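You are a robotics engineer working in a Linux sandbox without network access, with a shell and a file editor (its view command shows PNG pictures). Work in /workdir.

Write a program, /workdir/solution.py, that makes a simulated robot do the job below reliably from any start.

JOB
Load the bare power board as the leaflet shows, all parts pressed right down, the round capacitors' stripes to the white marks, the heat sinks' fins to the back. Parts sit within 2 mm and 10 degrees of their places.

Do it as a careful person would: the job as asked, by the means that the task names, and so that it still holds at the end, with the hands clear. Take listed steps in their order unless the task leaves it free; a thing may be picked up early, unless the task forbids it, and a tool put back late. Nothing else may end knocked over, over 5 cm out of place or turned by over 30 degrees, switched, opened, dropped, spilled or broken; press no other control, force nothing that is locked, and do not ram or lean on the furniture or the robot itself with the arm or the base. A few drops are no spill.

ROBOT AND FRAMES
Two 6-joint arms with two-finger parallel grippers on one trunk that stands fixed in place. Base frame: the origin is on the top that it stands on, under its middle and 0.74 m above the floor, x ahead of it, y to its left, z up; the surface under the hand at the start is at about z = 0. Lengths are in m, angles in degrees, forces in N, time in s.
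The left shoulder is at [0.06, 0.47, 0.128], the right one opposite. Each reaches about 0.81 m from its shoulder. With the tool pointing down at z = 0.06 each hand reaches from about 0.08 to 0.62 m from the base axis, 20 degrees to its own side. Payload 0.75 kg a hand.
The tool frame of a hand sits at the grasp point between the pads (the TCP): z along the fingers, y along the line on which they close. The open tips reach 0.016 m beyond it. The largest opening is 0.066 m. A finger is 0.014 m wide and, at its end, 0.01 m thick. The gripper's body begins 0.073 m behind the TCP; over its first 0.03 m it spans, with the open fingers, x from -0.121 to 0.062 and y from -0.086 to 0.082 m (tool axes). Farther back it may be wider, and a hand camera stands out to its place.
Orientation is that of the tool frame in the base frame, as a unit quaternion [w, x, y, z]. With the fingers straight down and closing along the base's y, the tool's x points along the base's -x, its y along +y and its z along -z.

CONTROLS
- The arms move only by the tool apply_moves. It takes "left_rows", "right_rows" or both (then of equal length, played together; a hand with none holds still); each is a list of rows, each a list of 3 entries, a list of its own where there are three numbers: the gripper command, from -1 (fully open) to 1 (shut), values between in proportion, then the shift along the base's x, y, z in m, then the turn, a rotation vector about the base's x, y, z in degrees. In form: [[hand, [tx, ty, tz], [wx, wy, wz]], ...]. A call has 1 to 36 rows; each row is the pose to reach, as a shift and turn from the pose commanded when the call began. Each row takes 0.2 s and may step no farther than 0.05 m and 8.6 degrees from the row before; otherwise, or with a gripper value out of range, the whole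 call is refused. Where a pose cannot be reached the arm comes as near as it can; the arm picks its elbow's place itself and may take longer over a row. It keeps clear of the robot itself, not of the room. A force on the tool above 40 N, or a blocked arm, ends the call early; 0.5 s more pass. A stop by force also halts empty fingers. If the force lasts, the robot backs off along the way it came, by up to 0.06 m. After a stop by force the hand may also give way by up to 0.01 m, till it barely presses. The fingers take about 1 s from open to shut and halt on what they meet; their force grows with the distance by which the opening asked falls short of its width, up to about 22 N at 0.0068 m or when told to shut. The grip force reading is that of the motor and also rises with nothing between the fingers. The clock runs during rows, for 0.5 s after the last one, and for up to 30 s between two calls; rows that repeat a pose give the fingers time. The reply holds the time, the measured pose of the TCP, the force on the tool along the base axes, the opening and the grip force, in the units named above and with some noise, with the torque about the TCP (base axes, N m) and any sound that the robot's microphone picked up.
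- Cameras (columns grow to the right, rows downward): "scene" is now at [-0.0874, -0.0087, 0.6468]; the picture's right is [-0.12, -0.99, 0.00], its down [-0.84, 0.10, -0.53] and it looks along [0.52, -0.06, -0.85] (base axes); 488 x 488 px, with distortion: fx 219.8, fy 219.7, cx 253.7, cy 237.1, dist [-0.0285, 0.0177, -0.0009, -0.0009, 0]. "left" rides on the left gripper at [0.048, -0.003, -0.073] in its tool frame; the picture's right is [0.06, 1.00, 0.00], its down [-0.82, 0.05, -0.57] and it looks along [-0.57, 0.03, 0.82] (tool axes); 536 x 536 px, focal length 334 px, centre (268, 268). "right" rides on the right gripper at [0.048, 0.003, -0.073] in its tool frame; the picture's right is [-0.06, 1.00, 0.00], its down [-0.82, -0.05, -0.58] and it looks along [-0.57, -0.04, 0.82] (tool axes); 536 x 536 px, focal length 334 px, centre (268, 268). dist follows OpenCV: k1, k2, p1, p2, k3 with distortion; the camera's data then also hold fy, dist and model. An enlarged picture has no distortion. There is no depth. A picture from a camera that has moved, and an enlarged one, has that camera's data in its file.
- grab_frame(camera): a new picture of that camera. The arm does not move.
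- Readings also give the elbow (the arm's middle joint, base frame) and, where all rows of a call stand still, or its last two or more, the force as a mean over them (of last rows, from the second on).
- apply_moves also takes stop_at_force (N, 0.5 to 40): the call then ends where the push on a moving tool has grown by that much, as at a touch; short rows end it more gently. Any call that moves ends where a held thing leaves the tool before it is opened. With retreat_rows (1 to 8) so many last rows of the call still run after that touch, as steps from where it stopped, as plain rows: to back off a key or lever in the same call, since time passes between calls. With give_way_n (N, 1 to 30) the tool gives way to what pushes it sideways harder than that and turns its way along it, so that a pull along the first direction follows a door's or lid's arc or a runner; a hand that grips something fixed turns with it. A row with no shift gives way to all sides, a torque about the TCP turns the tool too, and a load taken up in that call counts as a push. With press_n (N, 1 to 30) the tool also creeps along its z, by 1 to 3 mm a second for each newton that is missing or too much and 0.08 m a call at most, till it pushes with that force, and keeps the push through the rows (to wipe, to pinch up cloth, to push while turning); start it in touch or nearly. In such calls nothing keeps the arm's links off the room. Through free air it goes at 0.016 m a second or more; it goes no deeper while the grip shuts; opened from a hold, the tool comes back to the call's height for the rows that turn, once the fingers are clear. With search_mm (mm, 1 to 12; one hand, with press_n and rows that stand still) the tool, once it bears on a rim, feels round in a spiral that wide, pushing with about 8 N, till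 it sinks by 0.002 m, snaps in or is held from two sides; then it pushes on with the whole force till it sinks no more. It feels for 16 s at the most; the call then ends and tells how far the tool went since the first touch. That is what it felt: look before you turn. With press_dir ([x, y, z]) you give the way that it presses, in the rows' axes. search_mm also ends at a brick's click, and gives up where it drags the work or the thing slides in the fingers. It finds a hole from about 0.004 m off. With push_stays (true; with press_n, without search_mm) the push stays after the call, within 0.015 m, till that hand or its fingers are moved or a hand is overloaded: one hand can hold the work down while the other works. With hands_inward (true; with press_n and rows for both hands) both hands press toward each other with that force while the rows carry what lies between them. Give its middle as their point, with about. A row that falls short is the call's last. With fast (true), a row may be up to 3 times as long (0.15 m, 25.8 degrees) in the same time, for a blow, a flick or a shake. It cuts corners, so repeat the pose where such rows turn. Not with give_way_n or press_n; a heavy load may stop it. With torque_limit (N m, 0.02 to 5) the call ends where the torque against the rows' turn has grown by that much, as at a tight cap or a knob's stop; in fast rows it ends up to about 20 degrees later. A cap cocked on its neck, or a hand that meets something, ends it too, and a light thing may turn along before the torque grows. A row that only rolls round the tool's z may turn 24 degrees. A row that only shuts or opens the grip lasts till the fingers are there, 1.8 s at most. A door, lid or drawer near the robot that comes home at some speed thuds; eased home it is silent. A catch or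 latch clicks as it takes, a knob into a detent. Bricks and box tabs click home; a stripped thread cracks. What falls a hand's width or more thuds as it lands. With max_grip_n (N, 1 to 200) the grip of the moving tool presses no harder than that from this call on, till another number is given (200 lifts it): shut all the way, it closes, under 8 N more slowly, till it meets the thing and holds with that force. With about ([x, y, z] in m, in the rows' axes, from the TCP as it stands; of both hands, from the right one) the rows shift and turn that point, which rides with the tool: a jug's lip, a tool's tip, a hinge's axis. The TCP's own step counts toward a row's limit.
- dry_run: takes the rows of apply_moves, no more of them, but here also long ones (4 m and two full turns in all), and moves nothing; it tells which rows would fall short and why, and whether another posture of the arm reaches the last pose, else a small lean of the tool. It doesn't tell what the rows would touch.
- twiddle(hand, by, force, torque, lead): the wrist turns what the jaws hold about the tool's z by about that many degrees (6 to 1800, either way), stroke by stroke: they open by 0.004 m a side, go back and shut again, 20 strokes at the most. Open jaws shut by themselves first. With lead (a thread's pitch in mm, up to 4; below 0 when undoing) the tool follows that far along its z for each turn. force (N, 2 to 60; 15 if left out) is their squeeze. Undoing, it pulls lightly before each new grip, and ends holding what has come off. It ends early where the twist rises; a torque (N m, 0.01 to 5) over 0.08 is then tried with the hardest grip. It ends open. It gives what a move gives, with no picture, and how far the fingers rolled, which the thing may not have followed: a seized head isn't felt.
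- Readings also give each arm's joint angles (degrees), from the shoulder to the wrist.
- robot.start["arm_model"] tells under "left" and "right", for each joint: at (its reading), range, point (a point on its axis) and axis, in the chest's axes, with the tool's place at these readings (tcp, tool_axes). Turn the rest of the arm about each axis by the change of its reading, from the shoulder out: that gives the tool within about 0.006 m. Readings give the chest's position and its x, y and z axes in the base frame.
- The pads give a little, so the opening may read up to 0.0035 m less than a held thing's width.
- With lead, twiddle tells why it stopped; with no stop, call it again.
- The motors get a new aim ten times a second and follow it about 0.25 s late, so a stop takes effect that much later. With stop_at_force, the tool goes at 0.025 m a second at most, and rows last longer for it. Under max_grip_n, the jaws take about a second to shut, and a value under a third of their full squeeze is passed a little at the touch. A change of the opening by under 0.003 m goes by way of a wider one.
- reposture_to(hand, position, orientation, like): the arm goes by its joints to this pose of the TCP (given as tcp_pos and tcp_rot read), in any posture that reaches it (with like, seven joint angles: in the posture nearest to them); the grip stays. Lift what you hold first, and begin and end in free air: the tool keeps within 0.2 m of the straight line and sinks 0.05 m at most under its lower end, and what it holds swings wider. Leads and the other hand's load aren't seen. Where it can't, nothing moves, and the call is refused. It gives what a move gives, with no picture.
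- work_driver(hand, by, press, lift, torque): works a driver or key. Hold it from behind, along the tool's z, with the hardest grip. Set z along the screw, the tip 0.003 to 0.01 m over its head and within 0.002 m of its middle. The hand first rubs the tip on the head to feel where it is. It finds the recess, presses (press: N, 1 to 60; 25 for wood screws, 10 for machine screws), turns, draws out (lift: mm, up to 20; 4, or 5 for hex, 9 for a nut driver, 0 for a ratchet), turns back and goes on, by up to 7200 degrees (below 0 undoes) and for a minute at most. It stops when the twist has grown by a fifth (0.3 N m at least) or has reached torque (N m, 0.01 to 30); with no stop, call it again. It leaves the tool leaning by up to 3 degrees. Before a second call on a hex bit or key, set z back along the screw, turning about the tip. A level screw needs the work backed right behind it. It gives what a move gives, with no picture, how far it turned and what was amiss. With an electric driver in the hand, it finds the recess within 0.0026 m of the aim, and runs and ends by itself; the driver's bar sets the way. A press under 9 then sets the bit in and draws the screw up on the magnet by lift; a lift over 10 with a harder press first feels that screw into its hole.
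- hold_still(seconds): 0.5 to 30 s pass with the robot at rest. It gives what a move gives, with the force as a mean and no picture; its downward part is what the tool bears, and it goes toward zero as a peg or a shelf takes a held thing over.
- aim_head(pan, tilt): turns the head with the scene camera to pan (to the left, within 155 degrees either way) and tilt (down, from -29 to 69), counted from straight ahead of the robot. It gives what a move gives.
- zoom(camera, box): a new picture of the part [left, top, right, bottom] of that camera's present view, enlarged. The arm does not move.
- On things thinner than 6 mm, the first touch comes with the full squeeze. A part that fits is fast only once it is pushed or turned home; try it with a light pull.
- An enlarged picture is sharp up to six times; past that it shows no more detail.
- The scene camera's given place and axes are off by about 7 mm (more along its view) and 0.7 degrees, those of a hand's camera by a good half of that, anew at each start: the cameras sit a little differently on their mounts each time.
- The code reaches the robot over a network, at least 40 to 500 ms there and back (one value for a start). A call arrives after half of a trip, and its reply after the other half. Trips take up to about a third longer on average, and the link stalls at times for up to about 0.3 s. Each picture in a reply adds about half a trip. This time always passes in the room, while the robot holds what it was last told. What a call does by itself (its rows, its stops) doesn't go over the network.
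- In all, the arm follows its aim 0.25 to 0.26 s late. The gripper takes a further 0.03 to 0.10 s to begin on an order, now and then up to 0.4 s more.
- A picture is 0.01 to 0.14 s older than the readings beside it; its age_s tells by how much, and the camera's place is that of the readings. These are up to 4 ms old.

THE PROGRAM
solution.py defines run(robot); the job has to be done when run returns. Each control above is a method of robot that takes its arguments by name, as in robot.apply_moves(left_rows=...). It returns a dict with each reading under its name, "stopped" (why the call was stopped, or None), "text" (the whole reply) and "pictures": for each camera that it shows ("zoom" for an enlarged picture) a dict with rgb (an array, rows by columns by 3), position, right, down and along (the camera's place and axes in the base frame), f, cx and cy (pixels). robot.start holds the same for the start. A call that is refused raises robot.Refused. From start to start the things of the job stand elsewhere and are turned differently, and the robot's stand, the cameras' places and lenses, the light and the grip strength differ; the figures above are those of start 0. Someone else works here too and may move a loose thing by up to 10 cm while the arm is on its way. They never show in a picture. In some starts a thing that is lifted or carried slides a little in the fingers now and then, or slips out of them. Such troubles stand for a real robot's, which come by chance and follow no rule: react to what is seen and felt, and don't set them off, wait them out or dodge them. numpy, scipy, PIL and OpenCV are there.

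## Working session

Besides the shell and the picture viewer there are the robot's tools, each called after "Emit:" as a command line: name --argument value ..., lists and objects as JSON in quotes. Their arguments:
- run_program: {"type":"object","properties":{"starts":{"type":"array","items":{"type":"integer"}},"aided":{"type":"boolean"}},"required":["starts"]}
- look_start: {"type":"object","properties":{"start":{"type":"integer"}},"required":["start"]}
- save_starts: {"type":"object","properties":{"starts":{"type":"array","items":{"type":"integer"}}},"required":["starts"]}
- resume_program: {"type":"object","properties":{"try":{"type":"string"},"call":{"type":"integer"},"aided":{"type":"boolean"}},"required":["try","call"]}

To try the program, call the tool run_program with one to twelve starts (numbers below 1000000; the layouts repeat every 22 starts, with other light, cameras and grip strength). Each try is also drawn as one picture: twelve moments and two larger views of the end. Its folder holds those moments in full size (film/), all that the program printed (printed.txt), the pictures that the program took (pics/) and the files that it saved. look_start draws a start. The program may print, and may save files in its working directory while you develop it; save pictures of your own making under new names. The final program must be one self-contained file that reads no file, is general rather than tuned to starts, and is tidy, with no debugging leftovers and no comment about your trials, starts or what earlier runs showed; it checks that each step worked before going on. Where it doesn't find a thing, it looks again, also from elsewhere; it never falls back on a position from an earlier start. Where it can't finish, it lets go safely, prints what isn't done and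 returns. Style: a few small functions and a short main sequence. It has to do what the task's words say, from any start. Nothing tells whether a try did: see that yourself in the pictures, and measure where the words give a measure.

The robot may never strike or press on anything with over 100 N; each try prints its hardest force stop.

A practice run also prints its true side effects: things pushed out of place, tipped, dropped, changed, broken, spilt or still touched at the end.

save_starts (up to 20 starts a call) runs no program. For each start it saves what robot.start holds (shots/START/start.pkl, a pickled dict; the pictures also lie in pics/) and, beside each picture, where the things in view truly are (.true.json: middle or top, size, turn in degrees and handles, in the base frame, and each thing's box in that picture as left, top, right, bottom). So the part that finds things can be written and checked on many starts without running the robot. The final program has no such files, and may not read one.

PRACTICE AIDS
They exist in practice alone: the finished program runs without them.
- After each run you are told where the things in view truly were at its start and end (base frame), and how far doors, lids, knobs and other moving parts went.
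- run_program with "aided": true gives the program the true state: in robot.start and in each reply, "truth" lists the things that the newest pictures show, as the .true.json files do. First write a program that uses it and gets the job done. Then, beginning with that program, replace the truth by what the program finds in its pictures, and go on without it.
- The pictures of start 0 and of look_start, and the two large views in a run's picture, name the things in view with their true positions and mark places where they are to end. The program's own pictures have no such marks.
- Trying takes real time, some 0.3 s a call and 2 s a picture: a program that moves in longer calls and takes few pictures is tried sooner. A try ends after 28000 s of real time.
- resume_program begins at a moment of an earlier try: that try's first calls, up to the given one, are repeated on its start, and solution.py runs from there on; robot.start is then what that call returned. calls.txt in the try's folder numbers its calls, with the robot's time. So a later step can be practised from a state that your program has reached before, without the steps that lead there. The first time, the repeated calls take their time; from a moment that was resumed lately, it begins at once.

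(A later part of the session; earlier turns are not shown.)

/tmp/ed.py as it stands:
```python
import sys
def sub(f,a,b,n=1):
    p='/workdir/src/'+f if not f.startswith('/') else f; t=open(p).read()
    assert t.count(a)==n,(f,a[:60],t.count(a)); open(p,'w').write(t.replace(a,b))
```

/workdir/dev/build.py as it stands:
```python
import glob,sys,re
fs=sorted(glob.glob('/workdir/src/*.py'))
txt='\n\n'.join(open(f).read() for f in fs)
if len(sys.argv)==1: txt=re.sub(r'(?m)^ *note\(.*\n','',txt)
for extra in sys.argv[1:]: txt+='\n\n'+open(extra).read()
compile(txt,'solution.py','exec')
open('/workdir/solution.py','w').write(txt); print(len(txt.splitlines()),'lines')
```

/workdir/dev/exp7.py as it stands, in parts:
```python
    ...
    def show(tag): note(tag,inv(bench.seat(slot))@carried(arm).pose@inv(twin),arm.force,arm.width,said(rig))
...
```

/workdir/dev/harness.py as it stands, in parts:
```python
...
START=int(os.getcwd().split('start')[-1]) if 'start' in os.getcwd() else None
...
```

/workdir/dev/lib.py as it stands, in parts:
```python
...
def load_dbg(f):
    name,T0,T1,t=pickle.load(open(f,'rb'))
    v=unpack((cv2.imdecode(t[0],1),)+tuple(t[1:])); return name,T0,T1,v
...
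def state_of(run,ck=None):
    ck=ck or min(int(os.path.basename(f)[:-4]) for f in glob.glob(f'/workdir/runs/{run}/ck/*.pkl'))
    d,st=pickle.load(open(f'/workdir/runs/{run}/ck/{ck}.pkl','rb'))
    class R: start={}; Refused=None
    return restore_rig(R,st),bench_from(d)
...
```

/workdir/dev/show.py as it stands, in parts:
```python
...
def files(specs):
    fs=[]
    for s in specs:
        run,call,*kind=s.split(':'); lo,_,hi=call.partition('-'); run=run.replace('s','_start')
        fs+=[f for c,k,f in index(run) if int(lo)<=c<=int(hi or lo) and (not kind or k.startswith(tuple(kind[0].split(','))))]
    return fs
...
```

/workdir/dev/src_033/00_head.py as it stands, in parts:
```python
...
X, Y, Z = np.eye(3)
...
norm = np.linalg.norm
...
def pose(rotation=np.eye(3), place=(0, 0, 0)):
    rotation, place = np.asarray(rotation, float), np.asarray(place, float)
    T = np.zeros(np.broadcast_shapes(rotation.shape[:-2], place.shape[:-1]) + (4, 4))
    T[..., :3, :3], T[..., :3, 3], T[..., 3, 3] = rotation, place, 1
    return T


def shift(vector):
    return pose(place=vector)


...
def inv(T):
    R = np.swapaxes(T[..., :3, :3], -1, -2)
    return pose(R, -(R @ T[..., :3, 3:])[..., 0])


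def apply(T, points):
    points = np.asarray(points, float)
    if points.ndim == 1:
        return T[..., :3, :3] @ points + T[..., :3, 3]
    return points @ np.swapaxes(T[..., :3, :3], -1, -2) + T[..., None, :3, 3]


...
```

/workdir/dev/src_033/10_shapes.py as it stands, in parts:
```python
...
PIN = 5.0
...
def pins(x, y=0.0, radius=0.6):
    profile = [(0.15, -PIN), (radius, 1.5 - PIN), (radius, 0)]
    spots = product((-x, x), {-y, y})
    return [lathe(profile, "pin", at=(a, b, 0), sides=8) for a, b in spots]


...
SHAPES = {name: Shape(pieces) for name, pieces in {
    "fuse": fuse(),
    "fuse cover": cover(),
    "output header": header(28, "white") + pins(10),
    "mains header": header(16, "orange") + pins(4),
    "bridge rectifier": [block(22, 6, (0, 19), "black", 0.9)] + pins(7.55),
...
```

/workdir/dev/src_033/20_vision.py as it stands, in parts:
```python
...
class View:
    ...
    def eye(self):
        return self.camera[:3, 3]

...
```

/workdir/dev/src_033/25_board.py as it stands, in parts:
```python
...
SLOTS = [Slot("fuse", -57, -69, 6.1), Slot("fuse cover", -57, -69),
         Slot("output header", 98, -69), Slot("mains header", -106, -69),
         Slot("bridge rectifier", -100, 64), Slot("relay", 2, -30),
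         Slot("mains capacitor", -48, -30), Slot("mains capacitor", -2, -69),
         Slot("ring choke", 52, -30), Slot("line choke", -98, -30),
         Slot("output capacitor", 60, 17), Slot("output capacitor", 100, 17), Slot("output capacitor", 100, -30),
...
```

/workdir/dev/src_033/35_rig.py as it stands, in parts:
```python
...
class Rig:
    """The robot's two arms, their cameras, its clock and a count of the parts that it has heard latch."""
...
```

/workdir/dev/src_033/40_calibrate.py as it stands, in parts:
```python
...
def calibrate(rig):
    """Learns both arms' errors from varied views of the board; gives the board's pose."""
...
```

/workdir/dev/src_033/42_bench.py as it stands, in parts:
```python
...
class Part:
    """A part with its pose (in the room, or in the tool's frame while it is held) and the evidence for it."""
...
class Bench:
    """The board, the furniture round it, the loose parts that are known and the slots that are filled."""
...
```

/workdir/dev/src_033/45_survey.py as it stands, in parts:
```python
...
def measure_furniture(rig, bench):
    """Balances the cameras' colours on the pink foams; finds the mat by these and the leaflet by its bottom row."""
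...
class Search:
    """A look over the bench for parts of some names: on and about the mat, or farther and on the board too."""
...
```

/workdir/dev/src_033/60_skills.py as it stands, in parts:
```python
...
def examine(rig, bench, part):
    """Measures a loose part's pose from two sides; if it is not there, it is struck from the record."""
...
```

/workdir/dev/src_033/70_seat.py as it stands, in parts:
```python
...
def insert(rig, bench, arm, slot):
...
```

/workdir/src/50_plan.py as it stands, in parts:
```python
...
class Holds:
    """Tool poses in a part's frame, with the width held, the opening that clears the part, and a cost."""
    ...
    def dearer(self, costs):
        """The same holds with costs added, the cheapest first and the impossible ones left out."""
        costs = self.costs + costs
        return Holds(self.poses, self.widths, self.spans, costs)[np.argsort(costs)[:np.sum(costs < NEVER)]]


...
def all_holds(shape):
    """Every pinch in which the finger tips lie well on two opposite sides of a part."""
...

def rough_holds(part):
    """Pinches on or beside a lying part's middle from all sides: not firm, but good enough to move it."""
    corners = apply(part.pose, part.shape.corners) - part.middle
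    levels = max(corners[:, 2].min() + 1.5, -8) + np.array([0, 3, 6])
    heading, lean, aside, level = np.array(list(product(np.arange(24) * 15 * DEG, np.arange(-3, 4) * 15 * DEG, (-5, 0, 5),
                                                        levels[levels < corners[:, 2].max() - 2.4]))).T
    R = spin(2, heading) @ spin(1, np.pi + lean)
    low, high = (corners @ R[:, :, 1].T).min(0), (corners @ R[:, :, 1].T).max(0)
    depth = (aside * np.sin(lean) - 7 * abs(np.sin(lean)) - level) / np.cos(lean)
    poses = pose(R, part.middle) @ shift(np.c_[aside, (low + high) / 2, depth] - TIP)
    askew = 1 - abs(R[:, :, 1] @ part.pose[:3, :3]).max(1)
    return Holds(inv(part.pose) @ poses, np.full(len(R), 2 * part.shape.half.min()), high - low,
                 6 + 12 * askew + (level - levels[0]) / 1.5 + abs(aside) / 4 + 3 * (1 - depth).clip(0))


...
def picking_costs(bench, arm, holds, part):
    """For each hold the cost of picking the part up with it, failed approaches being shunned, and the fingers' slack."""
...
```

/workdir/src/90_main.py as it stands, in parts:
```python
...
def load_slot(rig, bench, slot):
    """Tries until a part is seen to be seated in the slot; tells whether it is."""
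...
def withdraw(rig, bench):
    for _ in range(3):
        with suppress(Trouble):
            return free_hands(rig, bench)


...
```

```bash
cd /workdir; grep 'line choke' runs/033_start189/log.txt | grep -v spot | cut -c1-200; grep -h -A6 ' room ' runs/033_start*/log.txt runs/031_start*/log.txt | grep 'room\|pinch' | cut -c1-150; sed -n 1,30p src/10_shapes.py
```

```text
568 1300 first line choke 118 0.78 at (150.9 358.5 15.9) moved (0.2 -0.5 0.1) (102.5 147.2 6.3)
570 1308 examine line choke 219 0.75 at (150.9 358.6 15.5) moved (0.0 0.1 -0.3) (-0.1 0.2 0.2)
570 1308 room line choke (158.1 368.8 16.0)(89.1 -28.2 -26.8) [418, 60]
572 1319 again line choke 127 0.81 at (150.5 358.6 15.5) moved (-0.4 -0.1 -0.0) (0.6 -0.3 -0.0)
575 1324 pinch line choke 23.90 18.00 (-0.0 0.5 -0.0)(-0.0 0.0 -0.4)
577 1326 inspect line choke 28 0.47 at (-5.3 -2.5 17.2) moved (-5.2 -0.3 6.8) (0.1 -1.7 -4.3)
577 1326 other way line choke 102 0.77 at (0.1 -0.3 9.3) moved (0.1 2.0 -1.0) (5.7 -173.7 7.7)
583 1342 first line choke -12 0.29 at (184.3 44.7 19.0) moved (15.0 -3.7 1.7) (73.2 61.8 69.8)
744 1657 first line choke 84 0.71 at (255.7 636.6 14.3) moved (-0.1 1.0 -1.2) (52.3 69.0 -157.5)
746 1663 examine line choke 177 0.72 at (255.9 636.4 15.0) moved (0.2 -0.2 0.7) (-0.1 0.5 -0.1)
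746 1663 pick line choke 2.96 left (0.0 -0.5 0.9) (1.0 -0.0 0.0) (0.0 0.3 -1.0) (-0.0 -0.6 14.8)
748 1674 again line choke 76 0.71 at (255.9 636.0 14.8) moved (-0.0 -0.4 -0.2) (0.4 -0.5 0.0)
752 1680 pinch line choke 25.00 26.00 (-0.6 0.5 0.2)(0.2 -0.2 -0.2)
754 1682 inspect line choke 50 0.64 at (-0.5 -0.2 12.9) moved (0.2 -0.2 0.4) (0.1 -1.1 -0.0)
757 1688 inspect line choke 69 0.71 at (-0.5 -0.2 13.2) moved (-0.1 -0.0 0.3) (-0.0 0.8 0.1)
761 1694 inspect line choke 70 0.72 at (-0.5 -0.2 13.2) moved (0.0 0.0 -0.0) (-0.0 0.2 -0.2)
764 1699 seated line choke 77 0.73 at (269.7 166.3 49.2) moved (0.3 0.1 -0.1) (-0.0 -0.4 -0.0)
774 1712 seated line choke 73 0.70 at (269.6 166.3 50.5) moved (0.2 0.2 1.4) (-0.0 -0.6 -0.2)
900 1675 room mains header (234.7 355.4 12.4)(76.6 59.1 56.6) [204, 184]
905 1692 pinch mains header 17.10 10.00 (0.1 1.6 -0.0)(-0.5 0.0 -0.0)
967 1823 room bridge rectifier (310.8 347.6 7.5)(71.1 66.9 74.6) [396, 320]
974 1836 pinch bridge rectifier 18.20 6.00 (0.7 0.1 1.5)(0.0 -0.0 -0.1)
228 623 room output header (276.0 -132.9 36.5)(-1.1 0.6 -90.8) [0, 0]
233 636 pinch output header 9.30 10.00 (0.0 1.3 -0.2)(0.1 -0.0 -0.2)
654 1383 room output capacitor (278.0 -189.3 14.5)(-77.0 -64.9 83.1) [62, 987]
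659 1402 pinch output capacitor 29.50 16.00 (-0.7 -0.1 -0.6)(-0.1 -0.2 -0.1)
146 415 room fuse (275.1 -134.5 43.3)(69.9 -68.9 -69.9) [0, 0]
154 427 pinch fuse 8.70 6.30 (0.0 0.6 -3.6)(-0.1 0.2 0.1)
160 438 room fuse (275.3 -135.4 41.6)(75.0 -65.0 -74.1) [0, 0]
167 456 pinch fuse 9.00 6.30 (-0.1 1.4 0.1)(0.1 0.1 0.6)
174 472 room fuse (274.9 -135.1 40.9)(76.7 -63.7 -75.6) [0, 0]
184 488 pinch fuse 9.10 6.30 (0.8 -0.0 -0.3)(0.1 0.1 -0.1)
190 502 room fuse (274.5 -134.3 41.9)(74.5 -65.7 -74.5) [0, 0]
196 515 pinch fuse 8.80 6.30 (-0.1 1.1 -1.3)(-0.1 -0.2 0.3)
202 526 room fuse (275.1 -134.0 42.4)(69.6 -69.1 -69.7) [0, 0]
209 540 pinch fuse 9.00 6.30 (-1.8 0.6 -2.4)(-0.1 -0.0 -0.1)
216 555 room fuse (274.8 -134.1 40.8)(76.2 65.2 77.6) [0, 0]
224 570 pinch fuse 8.80 6.30 (0.0 0.3 0.9)(-0.1 0.3 0.2)
326 754 room output header (301.1 -620.9 12.2)(-38.1 -104.9 103.7) [0, 302]
331 768 pinch output header 29.70 10.00 (-0.3 -0.1 0.4)(0.1 -0.0 0.2)
542 1138 room mains capacitor (205.1 -459.1 12.7)(-88.2 -24.9 24.2) [188, 676]
547 1151 pinch mains capacitor 18.00 11.00 (0.4 0.4 0.3)(-0.0 -0.1 0.2)
660 1326 room ring choke (182.7 -379.8 15.0)(-94.6 -43.4 -20.8) [0, 448]
665 1342 pinch ring choke 30.90 14.20 (0.1 0.0 0.0)(-0.1 0.0 0.1)
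971 1970 room heat sink (443.2 111.3 15.1)(1.0 -0.3 -90.4) [0, 257]
976 1986 pinch heat sink 45.00 46.00 (0.1 -0.2 -0.2)(0.2 -0.1 -0.3)
192 555 room fuse (281.4 73.4 44.1)(70.0 68.3 68.7) [0, 0]
201 572 pinch fuse 5.10 6.30 (0.4 -0.3 -3.2)(-0.2 0.3 0.4)
416 974 room bridge rectifier (511.4 108.0 9.5)(82.4 -41.6 -47.7) [452, 38]
422 991 pinch bridge rectifier 21.00 6.00 (-0.6 -1.4 -0.1)(0.4 -0.3 -0.1)
595 1331 room mains capacitor (233.4 -149.7 12.7)(64.5 75.8 76.1) [676, 676]
606 1357 room mains capacitor (233.4 -149.8 12.5)(-73.8 62.4 -62.8) [676, 676]
618 1386 room mains capacitor (233.7 -149.9 11.9)(-72.5 62.5 -61.6) [676, 676]
630 1416 room mains capacitor (233.6 -149.8 12.0)(64.5 76.0 75.9) [676, 676]
641 1437 room mains capacitor (233.3 -149.8 13.2)(65.9 78.2 74.2) [676, 676]
654 1477 room mains capacitor (233.5 -149.7 12.4)(64.4 75.9 75.9) [676, 676]
666 1509 room mains capacitor (233.3 -149.8 12.1)(64.3 75.9 75.9) [676, 676]
673 1524 pinch mains capacitor 26.70 11.00 (1.3 -0.1 1.4)(0.1 0.3 -0.2)
907 1998 room output capacitor (280.8 -138.6 14.0)(43.8 -79.4 -35.5) [272, 982]
915 2020 pinch output capacitor 29.10 16.00 (0.7 0.3 0.4)(-0.1 -0.1 0.0)
1307 2854 room reservoir capacitor (131.2 331.3 10.8)(-34.3 84.2 25.9) [960, 264]
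1315 2886 pinch reservoir capacitor 38.90 25.00 (0.4 0.3 -0.4)(0.0 -0.0 -0.1)
166 473 room fuse (111.2 344.2 3.2)(48.9 93.6 92.9) [384, 0]
175 487 pinch fuse 5.20 6.30 (0.7 -1.6 -2.3)(0.1 -0.1 0.3)
185 514 room fuse (265.9 -153.3 20.1)(49.9 -100.4 -106.7) [384, 0]
191 528 pinch fuse 5.20 6.30 (0.0 -0.4 -1.4)(-0.1 -0.1 -0.1)
202 550 room fuse (265.6 -180.7 18.6)(40.7 -100.8 -100.0) [384, 0]
208 561 pinch fuse 0.00 6.30 (1.0 0.7 -1.4)(-0.1 0.2 -0.0)
230 598 room fuse (310.0 -234.4 18.9)(42.3 -100.3 -100.2) [384, 0]
238 610 pinch fuse 4.80 6.30 (0.9 -0.1 -1.2)(0.0 0.2 0.0)
454 957 room bridge rectifier (226.5 476.6 15.1)(82.8 -82.2 -61.5) [452, 0]
465 977 room bridge rectifier (226.8 476.4 15.9)(83.9 -81.2 -63.4) [452, 0]
470 987 pinch bridge rectifier 20.90 6.00 (0.5 -0.2 -1.0)(-0.0 -0.2 0.0)
446 957 room bridge rectifier (419.4 162.5 9.9)(-65.6 68.7 -71.9) [452, 0]
452 974 pinch bridge rectifier 20.80 22.00 (-0.4 -0.1 -0.9)(-0.0 -0.0 -0.1)
762 1485 room output capacitor (233.3 -268.0 14.9)(56.7 -78.8 -65.7) [921, 355]
767 1505 pinch output capacitor 29.10 16.00 (0.2 -0.4 -0.2)(-0.0 0.0 -0.0)
179 517 room output header (181.8 -402.7 5.7)(-22.0 114.6 -116.4) [274, 296]
186 533 pinch output header 12.00 10.00 (0.5 -0.1 -1.0)(-0.0 -0.2 -0.1)
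306 802 room bridge rectifier (232.9 235.4 10.1)(72.5 68.0 64.1) [452, 38]
314 819 pinch bridge rectifier 22.70 6.00 (-0.7 -0.1 -0.1)(0.0 -0.0 0.1)
570 1308 room line choke (158.1 368.8 16.0)(89.1 -28.2 -26.8) [418, 60]
575 1324 pinch line choke 23.90 18.00 (-0.0 0.5 -0.0)(-0.0 0.0 -0.4)
113 475 room fuse (374.3 191.7 9.1)(89.9 3.4 -0.5) [384, 240]
119 490 pinch fuse 29.10 6.30 (0.8 2.8 -0.2)(-0.2 -0.1 -0.4)
247 713 room mains header (547.6 246.0 4.7)(85.7 34.2 32.2) [210, 60]
253 733 pinch mains header 19.70 10.00 (1.3 -0.1 -0.5)(-0.1 0.1 -0.2)
314 870 room bridge rectifier (198.7 309.7 9.3)(90.6 -52.3 -13.1) [452, 38]
319 882 pinch bridge rectifier 27.50 6.00 (0.6 -0.0 0.3)(-0.1 -0.1 -0.2)
553 1301 room line choke (221.4 366.1 14.5)(-77.8 -58.7 57.6) [418, 64]
560 1319 pinch line choke 34.80 18.00 (0.3 -0.4 0.5)(-0.2 0.0 -0.0)
117 430 room fuse (380.0 280.9 9.7)(9.7 -122.5 -122.5) [384, 0]
123 449 pinch fuse 29.00 6.30 (-0.5 0.2 -1.3)(-0.2 -0.0 -0.1)
115 412 room fuse (506.8 98.9 9.7)(73.4 -64.2 -67.5)
121 427 pinch fuse 28.80 6.30 (-1.8 -0.2 -1.0)(0.1 -0.4 0.1)
205 556 room output header (531.0 -262.0 5.1)(-89.5 -10.2 10.1)
210 568 pinch output header 11.80 10.00 (-0.6 0.7 0.3)(-0.0 -0.0 -0.0)
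314 752 room bridge rectifier (505.1 211.1 9.6)(5.3 -124.1 -121.8)
320 769 pinch bridge rectifier 17.80 6.00 (-1.8 -0.2 -0.1)(0.0 -0.2 -0.0)
217 543 room output header (208.4 -270.0 11.6)(-10.3 -123.1 121.2)
222 554 pinch output header 12.30 10.00 (1.1 -1.0 -0.2)(0.1 0.2 -0.1)
599 1180 room line choke (120.5 361.3 13.5)(22.4 -88.1 22.4)
605 1194 pinch line choke 28.60 18.00 (-0.4 0.7 0.5)(0.1 -0.1 0.0)
244 669 room fuse (2.8 -95.2 3.0)(86.3 30.2 30.0)
251 693 pinch fuse 29.40 6.30 (0.2 0.1 -0.7)(0.1 0.1 0.2)
449 1088 room bridge rectifier (183.2 305.9 12.7)(86.9 -102.4 -76.9)
454 1101 pinch bridge rectifier 21.10 22.00 (-0.6 -0.1 -0.3)(0.1 -0.3 -0.3)
202 580 room fuse (469.0 107.1 7.4)(21.4 -103.1 -92.0)
210 600 pinch fuse 5.10 6.30 (-0.5 -0.8 1.0)(0.1 -0.1 0.1)
221 627 room fuse (243.1 -201.6 17.5)(68.8 69.2 67.5)
227 644 pinch fuse 5.20 6.30 (0.9 0.6 -0.9)(0.0 0.0 -0.0)
237 663 room fuse (169.4 -54.3 10.8)(84.8 35.6 35.4)
245 679 pinch fuse 5.50 6.30 (-0.4 0.5 -2.0)(-0.2 -0.2 0.3)
255 698 room fuse (168.9 -34.0 11.2)(41.4 -100.7 -100.3)
261 711 pinch fuse 5.20 6.30 (-1.3 -0.6 -1.9)(-0.2 -0.2 0.2)
271 730 room fuse (169.3 -35.3 10.5)(41.9 -100.7 -100.8)
278 743 pinch fuse 5.40 6.30 (-0.6 -0.1 -1.5)(-0.2 -0.3 0.2)
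288 762 room fuse (168.8 -14.8 11.0)(84.6 36.0 35.0)
294 775 pinch fuse 5.20 6.30 (-1.7 1.1 -1.7)(-0.1 -0.1 -0.0)
305 798 room fuse (170.0 -15.5 10.4)(84.8 35.5 35.2)
311 809 pinch fuse 5.30 6.30 (-1.6 0.4 -0.8)(-0.2 -0.5 0.1)
321 827 room fuse (169.6 -16.4 10.9)(84.7 35.6 34.9)
330 843 pinch fuse 4.70 6.30 (-2.2 1.8 -1.7)(-0.5 -0.4 0.1)
340 861 room fuse (169.8 -15.1 10.9)(84.6 35.9 35.1)
348 876 pinch fuse 5.30 6.30 (-0.7 0.2 -1.0)(-0.1 -0.2 -0.0)
358 895 room fuse (170.0 -15.0 10.8)(84.7 35.8 35.2)
367 911 pinch fuse 5.20 6.30 (0.2 -0.2 -1.8)(0.1 0.2 -0.1)
377 929 room fuse (169.3 -14.0 10.0)(84.9 35.4 35.4)
383 942 pinch fuse 5.10 6.30 (-1.3 0.1 -1.0)(-0.2 -0.1 0.3)
393 960 room fuse (169.9 -14.9 10.7)(84.9 35.4 35.2)
399 973 pinch fuse 5.20 6.30 (-1.2 0.8 -1.1)(-0.2 -0.3 -0.0)
409 992 room fuse (168.4 -14.9 10.9)(41.5 -100.7 -100.3)
416 1006 pinch fuse 5.00 6.30 (-2.0 0.2 -1.9)(-0.3 -0.5 0.3)
426 1025 room fuse (168.6 -14.5 10.8)(84.6 35.8 35.2)
433 1038 pinch fuse 5.20 6.30 (0.8 -0.2 -1.8)(0.1 0.3 -0.1)
443 1056 room fuse (169.1 -13.3 10.8)(84.6 35.9 35.1)
449 1069 pinch fuse 5.10 6.30 (0.7 -0.3 -1.2)(-0.1 -0.1 0.2)
460 1093 room fuse (170.0 5.7 9.7)(85.0 35.0 35.5)
468 1108 pinch fuse 5.50 6.30 (-1.0 -0.4 0.7)(-0.0 -0.2 0.0)
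479 1136 room fuse (167.3 6.1 10.1)(84.9 35.3 35.5)
487 1156 pinch fuse 5.20 6.30 (-1.6 -1.3 0.1)(-0.4 -0.2 0.4)
498 1184 room fuse (167.4 6.9 10.1)(84.9 35.4 35.6)
504 1199 pinch fuse 5.10 6.30 (-0.8 -0.9 -0.8)(0.1 -0.0 0.1)
514 1221 room fuse (168.7 6.3 9.7)(42.3 -100.6 -100.8)
520 1234 pinch fuse 5.00 6.30 (-2.0 0.1 -0.3)(-0.2 -0.2 0.4)
530 1254 room fuse (168.5 6.9 9.9)(85.0 35.1 35.9)
537 1269 pinch fuse 5.10 6.30 (0.4 -0.1 0.6)(-0.1 -0.1 -0.0)
548 1296 room fuse (169.2 7.8 10.2)(84.8 35.5 35.2)
555 1315 pinch fuse 5.00 6.30 (-1.4 -3.1 -0.8)(-0.2 0.1 0.4)
565 1335 room fuse (168.8 26.7 10.0)(84.9 35.3 35.6)
573 1351 pinch fuse 5.40 6.30 (-1.4 -0.2 -1.0)(-0.1 -0.1 -0.3)
584 1378 room fuse (170.0 27.4 10.1)(84.9 35.2 35.1)
590 1391 pinch fuse 5.00 6.30 (1.1 -0.4 1.0)(-0.3 -0.1 0.1)
601 1418 room fuse (169.5 27.0 10.5)(85.0 35.1 35.4)
608 1432 pinch fuse 4.80 6.30 (0.3 -1.5 2.0)(-0.0 0.1 0.2)
619 1456 room fuse (168.2 25.6 10.4)(84.8 35.8 36.0)
625 1469 pinch fuse 5.00 6.30 (-0.1 -0.8 -0.9)(-0.0 0.1 -0.0)
635 1488 room fuse (169.4 27.8 10.0)(84.9 35.3 35.5)
642 1503 pinch fuse 5.30 6.30 (1.0 -3.1 0.5)(0.1 0.2 0.0)
652 1522 room fuse (169.9 27.0 9.9)(42.1 -100.6 -100.7)
658 1536 pinch fuse 5.00 6.30 (0.0 -1.4 0.0)(0.1 -0.0 0.2)
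189 488 room output header (430.6 -323.6 11.6)(-85.0 -36.4 36.3)
194 503 pinch output header 11.90 10.00 (0.0 0.9 -0.0)(0.2 -0.2 -0.0)
308 688 room bridge rectifier (175.4 234.4 4.0)(42.9 68.0 91.2)
314 701 pinch bridge rectifier 20.60 22.00 (-0.2 0.5 -0.2)(0.1 -0.2 0.3)
539 1050 room ring choke (534.3 -222.2 7.0)(20.2 -121.1 -112.1)
544 1064 pinch ring choke 30.90 14.20 (-0.1 0.4 -0.2)(0.0 -0.3 0.1)
109 386 room fuse (273.0 -208.2 18.6)(88.2 -21.4 -22.1)
115 397 pinch fuse 5.10 6.30 (0.3 0.3 -0.7)(-0.2 0.1 0.1)
362 789 room bridge rectifier (446.4 503.2 10.4)(1.8 -124.5 126.1)
369 802 pinch bridge rectifier 21.00 22.00 (-0.8 0.6 0.3)(-0.0 0.0 -0.2)
113 410 room fuse (375.0 190.5 10.2)(89.9 3.4 -1.5)
120 436 room fuse (374.5 190.8 10.1)(-2.5 127.1 127.1)
127 460 room fuse (374.5 190.9 10.6)(90.0 0.1 1.7)
161 526 room fuse (374.7 191.1 11.1)(-6.3 126.8 127.0)
174 558 room fuse (374.2 190.7 10.2)(-2.7 127.0 127.1)
there is no room to grasp the fuse; trying again
178 573 room fuse (374.4 190.5 11.4)(90.0 0.1 1.8)
186 597 room fuse (374.7 190.9 12.1)(-6.7 125.7 125.8)
198 627 room fuse (374.4 190.8 10.2)(1.7 -126.4 -126.4)
there is no room to grasp the fuse; trying again
202 637 room fuse (374.9 191.0 10.6)(-1.9 -123.7 -123.5)
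210 652 pinch fuse 0.00 6.30 (-1.6 -0.6 2.4)(-0.2 -0.3 -1.0)
217 669 room fuse (374.4 190.5 10.8)(90.0 0.8 1.7)
264 647 room output header (170.0 -377.5 5.3)(-29.5 109.9 -110.4)
271 663 pinch output header 12.30 10.00 (-0.2 -0.2 0.3)(-0.0 -0.0 0.0)
533 1132 room mains capacitor (174.8 -200.1 5.2)(-1.9 -125.4 128.0)
541 1147 pinch mains capacitor 18.00 11.00 (1.2 0.5 -0.3)(-0.0 0.2 0.1)
939 1923 room heat sink (199.9 -431.5 20.7)(-21.6 -140.3 94.4)
948 1946 pinch heat sink 30.90 16.50 (0.2 0.8 0.4)(-0.0 0.0 0.4)
140 451 room fuse (284.4 -90.3 18.4)(66.9 -71.6 -69.4)
146 467 pinch fuse 5.20 6.30 (1.6 -1.6 -2.6)(0.1 -0.0 0.1)
156 484 room fuse (247.8 -106.0 18.5)(69.2 -69.4 -69.4)
162 496 pinch fuse 5.10 6.30 (0.7 0.4 -1.3)(-0.0 0.0 0.3)
279 701 room mains header (184.8 393.2 13.0)(90.4 -11.0 -9.7)
287 716 pinch mains header 17.00 10.00 (1.1 0.2 -0.1)(0.2 0.3 0.0)
334 817 room mains header (267.8 217.6 41.8)(78.0 55.3 50.4)
340 831 pinch mains header 15.20 16.00 (0.1 -0.0 -1.1)(0.2 -0.1 -0.2)
350 852 room mains header (201.4 49.3 12.3)(85.1 34.8 36.0)
357 867 pinch mains header 15.20 16.00 (1.3 -0.3 0.5)(-0.1 0.3 -0.0)
367 887 room mains header (200.7 48.9 12.7)(85.2 34.5 36.6)
372 900 pinch mains header 15.50 16.00 (0.4 0.4 0.2)(0.1 0.2 0.3)
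434 1033 room bridge rectifier (484.7 165.7 10.0)(40.5 -104.5 -104.3)
441 1053 pinch bridge rectifier 21.10 22.00 (0.5 -0.0 -0.4)(-0.0 0.2 0.1)
1020 2168 room heat sink (530.6 453.1 10.4)(-41.8 100.6 -101.0)
1028 2192 pinch heat sink 28.80 16.50 (0.6 0.8 0.1)(-0.1 0.1 0.1)
108 384 room fuse (481.1 -50.1 9.2)(16.7 118.5 118.5)
116 400 pinch fuse 28.90 6.30 (0.3 0.3 -1.5)(-0.1 0.5 0.6)
603 1177 room output capacitor (360.8 -163.0 13.8)(-36.7 -104.0 -107.0)
there is no room to grasp the output capacitor; trying again
916 2278 room reservoir capacitor (204.4 477.9 19.8)(90.0 -3.9 -11.4)
921 2305 pinch reservoir capacitor 38.70 25.00 (1.2 0.2 -0.3)(0.2 -0.0 -0.1)
112 408 room fuse (380.2 281.3 9.8)(9.9 -122.3 -122.3)
118 426 pinch fuse 29.00 6.30 (0.5 1.3 -1.0)(0.0 0.3 -0.2)
# ---------------------------------------------------------------- the parts' shapes

Piece = namedtuple("Piece", "corners colour mark", defaults=[False])
PIN = 5.0


def block(x, y, z, colour, bevel=0.0, mark=False):
    """A box with bevelled edges; each extent is a (low, high) pair or a width about zero."""
    low, high = np.array([e if np.ndim(e) else (-e / 2, e / 2) for e in (x, y, z)], float).T
    signs = np.array(list(product((-1, 1), repeat=3)))
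    corners = [(low + high) / 2 + signs * ((high - low) / 2 - bevel * (1 - axis)) for axis in (X, Y, Z)]
    return Piece(np.concatenate(corners), colour, mark)


def lathe(profile, colour, axis=2, at=(0, 0, 0), arc=np.pi, sides=32, mark=False):
    """A round body from (radius, height) pairs; with an arc, only the sector about +x."""
    angles = np.linspace(-arc, arc, max(3, round(sides * arc / np.pi)) + 1)
    points = np.array([(r * np.cos(a), r * np.sin(a), h) for r, h in profile for a in angles])
    return Piece(np.roll(points, axis + 1, axis=1) + at, colour, mark)


def cut(piece, axis, level):
    """The piece flattened where it comes closer to zero than the level."""
    corners = piece.corners.copy()
    corners[:, axis] = np.sign(level) * np.maximum(np.sign(level) * corners[:, axis], abs(level))
    return piece._replace(corners=corners)


def pins(x, y=0.0, radius=0.6):
    profile = [(0.15, -PIN), (radius, 1.5 - PIN), (radius, 0)]
```

```bash
cd /workdir; python3 - <<'E'
import sys; sys.path.insert(0,'/tmp')
from ed import sub
sub('50_plan.py','''def rough_holds(part):
    """Pinches on or beside a lying part's middle from all sides: not firm, but good enough to move it."""
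''','''def wedging(part, closing):
    """Whether a finger that closes on a part's middle along these directions could jam between its pins."""
    tips = part.shape.corners[part.shape.corners[:, 2] == -PIN]
    return (14 < 2 * tips[:, 0].max(initial=0) < 17) & (abs(closing @ part.pose[:3, 2]) > 0.6)


def rough_holds(part):
    """Pinches on or beside a lying part's middle from all sides: not firm, but good enough to move it."""
''')
sub('50_plan.py','''    return Holds(inv(part.pose) @ poses, np.full(len(R), 2 * part.shape.half.min()), high - low,
                 6 + 12 * askew + (level - levels[0]) / 1.5 + abs(aside) / 4 + 3 * (1 - depth).clip(0))
''','''    holds = Holds(inv(part.pose) @ poses, np.full(len(R), 2 * part.shape.half.min()), high - low,
                  6 + 12 * askew + (level - levels[0]) / 1.5 + abs(aside) / 4 + 3 * (1 - depth).clip(0))
    return holds[(aside != 0) | ~wedging(part, R[:, :, 1])]
''')
E
cat > dev/t_wedge.py <<'E'
from lib import *
print({n:bool(wedging(Part(n,np.eye(4)),Z[None])[0]) for n in SHAPES})
for run,ck,name,call in (('033_start176',963,'bridge rectifier','033s176:967:examine'),('033_start189',None,'line choke','033s189:570:examine')):
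    import show
    cks=sorted(int(os.path.basename(f)[:-4]) for f in glob.glob(f'/workdir/runs/{run}/ck/*.pkl'))
    ck=ck or max(c for c in cks if c<570)
    rig,b=state_of(run,ck)
    _,T0,T1,v=load_dbg(show.files([call])[0][:-3]+'pkl')
    p=Part(name,T1); b.loose=[o for o in b.loose if norm(o.middle-p.middle)>15]+[p]
    holds=all_holds(p.shape)|rough_holds(p)
    for arm in rig.arms:
        h=holds.dearer(picking_costs(b,arm,holds,p)[0])
        for k in range(min(5,len(h))): print(name,arm.name,'%.1f'%h.costs[k],h.poses[k][:3,1],h.poses[k][:3,2],apply(inv(h.poses[k]),p.shape.middle))
E
cd dev; python3 t_wedge.py; cd ..
cat > dev/exp17.py <<'E'
def run(robot):
    rig=RIG[0]=Rig(robot)
    bench=Bench(calibrate(rig)); measure_furniture(rig,bench)
    jobs={0:[('bridge rectifier',(322,347,10)),('main transformer',(274,379,24))],13:[('line choke',(151,358,15))]}[START%22]
    for name,at in jobs:
        bench.loose.append(Part(name,shift(at)@shift(-SHAPES[name].middle)))
    for p in bench.loose[1:]: examine(rig,bench,p)
    Search.parts=lambda s,near: []
    name=jobs[0][0]
    slot=next(s for s in SLOTS if s.name==name)
    t=robot.t; ok=load_slot(rig,bench,slot); print('RESULT',name,ok,'%.0f %.0f'%(robot.t,robot.t-t))
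    withdraw(rig,bench)
TRIES,PATIENCE=4,150
E
python3 dev/build.py dev/exp17.py dev/harness.py
```

```text
{'fuse': False, 'fuse cover': False, 'output header': False, 'mains header': False, 'bridge rectifier': True, 'relay': False, 'mains capacitor': False, 'ring choke': False, 'line choke': True, 'output capacitor': False, 'standby transformer': True, 'main transformer': False, 'heat sink': False, 'reservoir capacitor': False}
bridge rectifier left 10.6 [-0.03 -0.02  1.  ] [ 0.18 -0.98 -0.02] [-5.    2.44 13.87]
bridge rectifier left 10.8 [ 0.03  0.02 -1.  ] [ 0.18 -0.98 -0.02] [ 5.   -2.44 13.87]
bridge rectifier left 11.0 [-0.03 -0.02  1.  ] [-0.09 -1.   -0.03] [-5.    2.44 13.43]
bridge rectifier left 11.1 [ 0.03  0.02 -1.  ] [-0.09 -1.   -0.03] [ 5.   -2.44 13.43]
bridge rectifier left 11.5 [-0.03 -0.02  1.  ] [ 0.42 -0.91 -0.01] [-5.    2.44 14.19]
line choke left 9.4 [-0.09 -0.04 -1.  ] [-0.26 -0.96  0.06] [-5.   -2.25  9.01]
line choke left 9.7 [-0.34 -0.04 -0.94] [-0.25 -0.96  0.13] [ 5.   -1.56 11.69]
line choke left 9.8 [-0.09 -0.04 -1.  ] [-0.5  -0.86  0.08] [-5.   -2.25  8.76]
line choke left 10.5 [-0.09 -0.04 -1.  ] [-0.26 -0.96  0.06] [-5.   -2.25 12.12]
line choke left 10.8 [-0.34 -0.04 -0.94] [-0.47 -0.86  0.2 ] [ 5.   -1.56 14.54]
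2535 lines
```

Emit:
run_program --starts '[176,0,189,13]' --aided true

```text
start 176: the program ran to its end; ended at 252 s after 114 calls; force stops 0; side effects: none; picture: runs/034_start176/film.png
truly, at the start (base frame, m): bare power board middle [0.35, -0.085, 0.026], turned -90.0 degrees; main transformer middle [0.278, 0.377, 0.02], turned 163.0 degrees; standby transformer middle [0.53, -0.374, 0.012], turned -120.0 degrees; output capacitor middle [0.35, -0.3, 0.025], turned -90.0 degrees; output capacitor middle [0.319, -0.56, 0.008], turned -6.0 degrees; output capacitor middle [0.35, 0.215, 0.025], turned -90.0 degrees; line choke middle [0.499, 0.4, 0.009], turned 140.0 degrees; ring choke middle [0.13, -0.312, 0.012], turned -128.0 degrees; mains capacitor middle [0.499, -0.306, 0.013], turned 78.0 degrees; mains capacitor middle [0.216, -0.301, 0.017], turned -74.0 degrees; relay middle [0.168, -0.342, 0.011], turned 64.0 degrees; bridge rectifier middle [0.322, 0.347, 0.01], turned 91.0 degrees; mains header middle [0.243, 0.353, 0.012], turned 75.0 degrees; output header middle [0.429, -0.548, 0.005], turned -160.0 degrees; heat sink middle [0.523, 0.245, 0.017], turned 97.0 degrees; heat sink middle [0.182, -0.422, 0.012], turned -72.0 degrees
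truly, at the end (base frame, m): bare power board middle [0.35, -0.086, 0.026], turned -90.0 degrees; main transformer middle [0.278, 0.377, 0.02], turned 163.0 degrees; standby transformer middle [0.53, -0.374, 0.012], turned -120.0 degrees; output capacitor middle [0.35, -0.3, 0.025], turned -90.0 degrees; output capacitor middle [0.319, -0.56, 0.008], turned -6.0 degrees; output capacitor middle [0.35, 0.215, 0.025], turned -90.0 degrees; line choke middle [0.499, 0.4, 0.009], turned 140.0 degrees; ring choke middle [0.13, -0.312, 0.012], turned -128.0 degrees; mains capacitor middle [0.499, -0.306, 0.013], turned 78.0 degrees; mains capacitor middle [0.216, -0.301, 0.017], turned -74.0 degrees; relay middle [0.168, -0.342, 0.011], turned 64.0 degrees; bridge rectifier middle [0.414, 0.012, 0.044], turned 90.0 degrees; mains header middle [0.243, 0.353, 0.012], turned 75.0 degrees; output header middle [0.429, -0.548, 0.005], turned -160.0 degrees; heat sink middle [0.523, 0.245, 0.017], turned 97.0 degrees; heat sink middle [0.182, -0.422, 0.012], turned -72.0 degrees

start 0: the program ran to its end; ended at 230 s after 106 calls; force stops 0; side effects: none; picture: runs/034_start0/film.png
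truly, at the start (base frame, m): bare power board middle [0.35, -0.085, 0.026], turned -90.0 degrees; main transformer middle [0.278, 0.377, 0.02], turned 163.0 degrees; standby transformer middle [0.53, -0.374, 0.012], turned -120.0 degrees; output capacitor middle [0.35, -0.3, 0.025], turned -90.0 degrees; output capacitor middle [0.319, -0.559, 0.008], turned -6.0 degrees; output capacitor middle [0.35, 0.215, 0.025], turned -90.0 degrees; line choke middle [0.498, 0.4, 0.009], turned 140.0 degrees; ring choke middle [0.13, -0.312, 0.012], turned -128.0 degrees; mains capacitor middle [0.499, -0.306, 0.013], turned 78.0 degrees; mains capacitor middle [0.216, -0.301, 0.017], turned -74.0 degrees; relay middle [0.168, -0.342, 0.011], turned 64.0 degrees; bridge rectifier middle [0.322, 0.347, 0.01], turned 91.0 degrees; mains header middle [0.243, 0.353, 0.012], turned 75.0 degrees; output header middle [0.429, -0.548, 0.005], turned -160.0 degrees; heat sink middle [0.523, 0.245, 0.017], turned 97.0 degrees; heat sink middle [0.182, -0.422, 0.012], turned -72.0 degrees
truly, at the end (base frame, m): bare power board middle [0.35, -0.085, 0.026], turned -90.0 degrees; main transformer middle [0.278, 0.377, 0.02], turned 163.0 degrees; standby transformer middle [0.53, -0.374, 0.012], turned -120.0 degrees; output capacitor middle [0.35, -0.3, 0.025], turned -90.0 degrees; output capacitor middle [0.319, -0.559, 0.008], turned -6.0 degrees; output capacitor middle [0.35, 0.215, 0.025], turned -90.0 degrees; line choke middle [0.498, 0.4, 0.009], turned 140.0 degrees; ring choke middle [0.13, -0.312, 0.012], turned -128.0 degrees; mains capacitor middle [0.499, -0.306, 0.013], turned 78.0 degrees; mains capacitor middle [0.216, -0.301, 0.017], turned -74.0 degrees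; relay middle [0.168, -0.342, 0.011], turned 64.0 degrees; bridge rectifier middle [0.414, 0.013, 0.044], turned 90.0 degrees; mains header middle [0.243, 0.353, 0.012], turned 75.0 degrees; output header middle [0.429, -0.548, 0.005], turned -160.0 degrees; heat sink middle [0.523, 0.245, 0.017], turned 97.0 degrees; heat sink middle [0.182, -0.422, 0.012], turned -72.0 degrees

start 189: the program ran to its end; ended at 262 s after 109 calls; force stops 0; side effects: none; picture: runs/034_start189/film.png
truly, at the start (base frame, m): bare power board middle [0.3, 0.065, 0.026], turned -90.0 degrees; main transformer middle [0.442, 0.351, 0.026], turned 175.0 degrees; output capacitor middle [0.3, -0.15, 0.025], turned -90.0 degrees; output capacitor middle [0.3, 0.365, 0.025], turned -90.0 degrees; line choke middle [0.152, 0.359, 0.016], turned -35.0 degrees; ring choke middle [0.269, -0.09, 0.02], turned -1.0 degrees; mains capacitor middle [0.355, -0.09, 0.015], turned 3.0 degrees; mains capacitor middle [0.108, -0.124, 0.006], turned 112.0 degrees; relay middle [0.205, -0.094, 0.018], turned 24.0 degrees; output header middle [0.178, -0.407, 0.005], turned -159.0 degrees; heat sink middle [0.474, 0.427, 0.008], turned -89.0 degrees; heat sink middle [0.114, -0.24, 0.012], turned 150.0 degrees; reservoir capacitor middle [0.124, 0.278, 0.012], turned 91.0 degrees; reservoir capacitor middle [0.278, 0.542, 0.02], turned 179.0 degrees; ceramic fuse middle [0.433, 0.165, 0.01], turned 40.0 degrees; fuse cover middle [0.328, 0.295, 0.022], turned 120.0 degrees
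truly, at the end (base frame, m): bare power board middle [0.3, 0.065, 0.026], turned -90.0 degrees; main transformer middle [0.442, 0.351, 0.026], turned 175.0 degrees; standby transformer middle [0.373, -0.401, 0.012], turned -48.0 degrees; output capacitor middle [0.3, -0.15, 0.025], turned -90.0 degrees; output capacitor middle [0.258, -0.405, 0.015], turned 132.0 degrees; output capacitor middle [0.3, 0.365, 0.025], turned -90.0 degrees; line choke middle [0.27, 0.161, 0.047], turned -90.0 degrees; ring choke middle [0.269, -0.09, 0.019], turned -1.0 degrees; mains capacitor middle [0.355, -0.09, 0.015], turned 2.0 degrees; mains capacitor middle [0.108, -0.124, 0.006], turned 112.0 degrees; relay middle [0.205, -0.095, 0.018], turned 23.0 degrees; bridge rectifier middle [0.239, 0.233, 0.01], turned 85.0 degrees; output header middle [0.178, -0.407, 0.005], turned -159.0 degrees; heat sink middle [0.474, 0.427, 0.008], turned -89.0 degrees; heat sink middle [0.114, -0.24, 0.012], turned 150.0 degrees; reservoir capacitor middle [0.124, 0.278, 0.012], turned 91.0 degrees

start 13: the program ran to its end; ended at 222 s after 103 calls; force stops 0; side effects: none; picture: runs/034_start13/film.png
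truly, at the start (base frame, m): bare power board middle [0.3, 0.065, 0.026], turned -90.0 degrees; main transformer middle [0.442, 0.351, 0.026], turned 175.0 degrees; standby transformer middle [0.373, -0.401, 0.012], turned -48.0 degrees; output capacitor middle [0.3, -0.15, 0.025], turned -90.0 degrees; output capacitor middle [0.258, -0.405, 0.015], turned 132.0 degrees; output capacitor middle [0.3, 0.365, 0.025], turned -90.0 degrees; line choke middle [0.152, 0.359, 0.016], turned -35.0 degrees; mains capacitor middle [0.355, -0.09, 0.015], turned 3.0 degrees; mains capacitor middle [0.108, -0.124, 0.006], turned 112.0 degrees; bridge rectifier middle [0.239, 0.233, 0.01], turned 85.0 degrees; output header middle [0.179, -0.407, 0.005], turned -159.0 degrees; heat sink middle [0.473, 0.427, 0.008], turned -89.0 degrees; heat sink middle [0.114, -0.24, 0.012], turned 150.0 degrees; reservoir capacitor middle [0.278, 0.543, 0.02], turned 179.0 degrees; ceramic fuse middle [0.433, 0.165, 0.01], turned 40.0 degrees; fuse cover middle [0.328, 0.295, 0.022], turned 120.0 degrees
truly, at the end (base frame, m): bare power board middle [0.3, 0.065, 0.026], turned -90.0 degrees; main transformer middle [0.442, 0.351, 0.026], turned 175.0 degrees; standby transformer middle [0.373, -0.401, 0.012], turned -48.0 degrees; output capacitor middle [0.3, -0.15, 0.025], turned -90.0 degrees; output capacitor middle [0.258, -0.405, 0.015], turned 132.0 degrees; output capacitor middle [0.3, 0.365, 0.025], turned -90.0 degrees; line choke middle [0.27, 0.161, 0.047], turned -90.0 degrees; mains capacitor middle [0.108, -0.124, 0.006], turned 112.0 degrees; relay middle [0.205, -0.094, 0.018], turned 24.0 degrees; bridge rectifier middle [0.239, 0.233, 0.01], turned 85.0 degrees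; output header middle [0.179, -0.407, 0.005], turned -159.0 degrees; heat sink middle [0.473, 0.427, 0.008], turned -89.0 degrees; heat sink middle [0.114, -0.24, 0.012], turned 150.0 degrees; reservoir capacitor middle [0.278, 0.543, 0.02], turned 179.0 degrees; ceramic fuse middle [0.433, 0.165, 0.01], turned 40.0 degrees; fuse cover middle [0.328, 0.295, 0.022], turned 120.0 degrees
```

```bash
cd /workdir; for s in 176 0 189 13; do echo "== $s"; grep -v 'truth\|gains\|calibr' runs/034_start$s/log.txt | grep 'room\|pinch\|RESULT\|trying\|heard\|first\|inspect' | cut -c1-140 | head -14; done; python3 dev/build.py; python3 -m pyflakes solution.py 2>&1 | head; grep -n 'note\b\|#' solution.py | head -60; wc solution.py; cp -r src dev/src_035; cp solution.py dev/clean_035.py
```

```text
== 176
43 101 first main transformer 152 0.77 at (273.9 379.6 22.6) moved (-0.1 0.6 -1.4) (3.6 22.1 162.1)
47 121 first bridge rectifier 45 0.79 at (320.5 347.7 5.2) moved (-1.5 0.7 -4.8) (69.1 74.0 64.1)
49 127 room bridge rectifier (310.6 348.6 9.6)(70.8 71.5 68.3) [402, 320]
54 140 pinch bridge rectifier 22.50 6.00 (-1.2 -0.6 -0.5)(-0.0 -0.2 0.2)
56 141 inspect bridge rectifier 29 0.71 at (-7.5 2.6 16.9) moved (-1.2 0.1 2.8) (-1.2 -1.5 1.7)
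62 156 first bridge rectifier 55 0.87 at (255.6 128.1 16.3) moved (-1.8 1.6 -1.7) (1.0 -1.3 0.4)
69 175 pinch bridge rectifier 20.60 22.00 (0.2 -0.6 0.3)(0.2 0.1 0.1)
71 177 inspect bridge rectifier 48 0.90 at (-4.7 -0.3 15.8) moved (-0.9 -0.3 0.5) (0.6 1.2 0.0)
74 184 inspect bridge rectifier 40 0.83 at (-5.0 -0.3 16.3) moved (-0.3 -0.1 0.5) (0.6 -0.7 0.1)
78 190 pinch bridge rectifier 4.80 6.00 (-0.4 -0.3 -0.9)(0.0 0.0 -0.2)
81 193 inspect bridge rectifier 26 0.77 at (-2.4 0.4 15.2) moved (-1.9 0.4 4.9) (-0.2 1.3 -0.2)
84 199 inspect bridge rectifier 26 0.80 at (-2.2 0.5 14.6) moved (0.2 0.0 -0.7) (0.1 -0.0 0.0)
96 222 reply stopped in row 2 (right hand): it sank and bears again, or is held from two sides; the commanded pose is now the measured one [
99 224 inspect bridge rectifier 27 0.85 at (-2.1 0.4 14.4) moved (0.1 -0.0 -0.1) (-0.3 -0.6 0.1)
== 0
43 97 first main transformer 154 0.77 at (273.5 378.9 23.3) moved (-0.5 -0.1 -0.7) (3.7 22.1 162.3)
47 118 first bridge rectifier 32 0.70 at (319.6 348.2 8.9) moved (-2.4 1.2 -1.1) (-73.7 67.9 -71.5)
49 123 room bridge rectifier (310.0 348.2 9.4)(67.0 72.5 66.7) [396, 320]
54 134 pinch bridge rectifier 18.00 6.00 (0.9 -0.2 1.4)(0.0 -0.1 -0.0)
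56 136 inspect bridge rectifier 6 0.66 at (-4.5 1.4 16.5) moved (-0.3 -1.1 1.0) (-1.7 3.4 0.5)
62 151 first bridge rectifier 55 0.85 at (254.4 156.9 17.2) moved (-1.2 0.9 -5.7) (135.5 117.1 -6.3)
69 167 pinch bridge rectifier 20.90 22.00 (0.8 -0.1 -0.3)(0.2 0.1 -0.4)
71 169 inspect bridge rectifier 21 0.82 at (3.2 -0.2 15.3) moved (-1.5 -0.2 0.6) (0.5 6.0 0.4)
74 175 inspect bridge rectifier 31 0.86 at (3.2 -0.2 15.2) moved (-0.0 -0.0 -0.1) (0.2 0.4 -0.1)
78 182 pinch bridge rectifier 5.20 6.00 (0.8 -0.2 -0.4)(0.1 0.1 0.1)
81 185 inspect bridge rectifier 23 0.75 at (-0.2 0.0 14.2) moved (-1.0 0.0 0.3) (0.1 -1.2 -0.3)
84 193 inspect bridge rectifier 24 0.81 at (-0.2 -0.0 14.0) moved (-0.0 -0.1 -0.2) (0.8 1.7 0.5)
91 202 inspect bridge rectifier 24 0.86 at (-0.2 -0.1 14.0) moved (0.1 -0.1 -0.0) (-0.4 0.0 0.3)
RESULT bridge rectifier True 223 116
== 189
42 102 first line choke 120 0.79 at (150.8 358.6 16.0) moved (-0.2 0.6 1.0) (89.2 -28.4 -26.8)
44 111 room line choke (158.0 368.8 16.4)(88.8 -27.9 -27.1) [418, 64]
51 128 pinch line choke 28.50 18.00 (1.8 1.1 1.8)(-0.3 0.4 -0.1)
53 130 inspect line choke 110 0.80 at (-2.8 -2.6 11.3) moved (0.3 -0.3 0.4) (1.7 1.5 -4.0)
59 144 first line choke 121 0.78 at (169.8 27.9 16.0) moved (1.1 -0.1 -0.6) (-0.6 -179.0 -4.1)
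67 172 pinch line choke 24.90 26.00 (-0.7 -0.1 0.2)(0.0 0.0 0.1)
69 174 inspect line choke 109 0.80 at (-0.7 0.2 12.2) moved (0.0 0.2 0.5) (-0.1 0.1 0.5)
73 190 inspect line choke 107 0.80 at (-0.7 0.2 12.2) moved (-0.1 -0.0 0.0) (0.4 0.3 0.1)
78 198 pinch line choke 15.70 17.39 (0.3 -1.4 1.3)(0.3 0.1 -0.0)
81 201 inspect line choke 71 0.75 at (1.1 -0.2 8.3) moved (0.8 -0.2 -1.0) (0.3 1.3 0.1)
84 207 inspect line choke 72 0.74 at (1.1 -0.2 8.1) moved (0.0 -0.0 -0.1) (-0.2 -0.1 0.1)
91 235 reply None ['the left tool went since the first touch: [-0.0005, -0.0006, -0.0001]']
93 236 inspect line choke 70 0.73 at (1.4 -0.1 7.7) moved (0.2 0.1 -0.5) (-0.1 0.3 0.2)
RESULT line choke True 258 160
== 13
42 92 first line choke 131 0.81 at (150.5 358.4 14.5) moved (-0.5 0.4 -0.5) (88.4 -28.1 -27.3)
44 100 room line choke (158.0 368.6 15.6)(88.2 -27.8 -27.2) [418, 64]
49 114 pinch line choke 28.90 18.00 (-0.2 0.8 -0.8)(0.2 0.2 -0.1)
51 116 inspect line choke 117 0.82 at (-4.3 -2.7 8.6) moved (0.9 -0.5 0.4) (1.3 1.7 -5.5)
57 129 first line choke 120 0.78 at (167.7 47.8 16.1) moved (-0.3 0.2 -0.6) (3.1 0.4 0.4)
65 162 pinch line choke 25.30 26.00 (-0.6 -1.2 -1.1)(0.2 -0.3 0.2)
67 163 inspect line choke 98 0.76 at (7.9 0.3 10.6) moved (0.5 0.3 -0.4) (0.6 -0.2 0.4)
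71 179 inspect line choke 115 0.86 at (7.8 0.3 10.5) moved (-0.0 0.0 -0.0) (-0.1 0.2 -0.1)
77 186 pinch line choke 16.90 17.39 (-0.7 -0.6 -1.6)(0.1 0.0 -0.2)
80 189 inspect line choke 76 0.74 at (-1.4 -0.4 5.5) moved (-0.7 -0.4 -0.9) (0.4 0.7 -0.1)
83 194 inspect line choke 73 0.74 at (-1.3 -0.4 5.4) moved (0.0 -0.0 -0.0) (-0.0 0.0 0.0)
89 202 inspect line choke 78 0.76 at (-1.2 -0.3 5.3) moved (0.1 0.0 -0.1) (-0.0 0.3 0.1)
RESULT line choke True 219 132
2402 lines
python3.13: No module named pyflakes
42:# ---------------------------------------------------------------- geometry
163:# ---------------------------------------------------------------- the parts' shapes
367:# ---------------------------------------------------------------- fitting shapes to pictures
765:# ---------------------------------------------------------------- the board
843:# ---------------------------------------------------------------- one arm
856:# A finger's cross-sections: distance from its tip, extent along x, extent outward from its pad.
1030:# ---------------------------------------------------------------- moving and looking
1296:# ---------------------------------------------------------------- calibrating on the board's print
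1374:# ---------------------------------------------------------------- where everything is
1481:# ---------------------------------------------------------------- finding the loose parts
1643:# ---------------------------------------------------------------- choosing how to hold a part
1903:# ---------------------------------------------------------------- handling a part
2087:# ---------------------------------------------------------------- seating a part
2264:# ---------------------------------------------------------------- the job
  2402  14690 114151 solution.py
```

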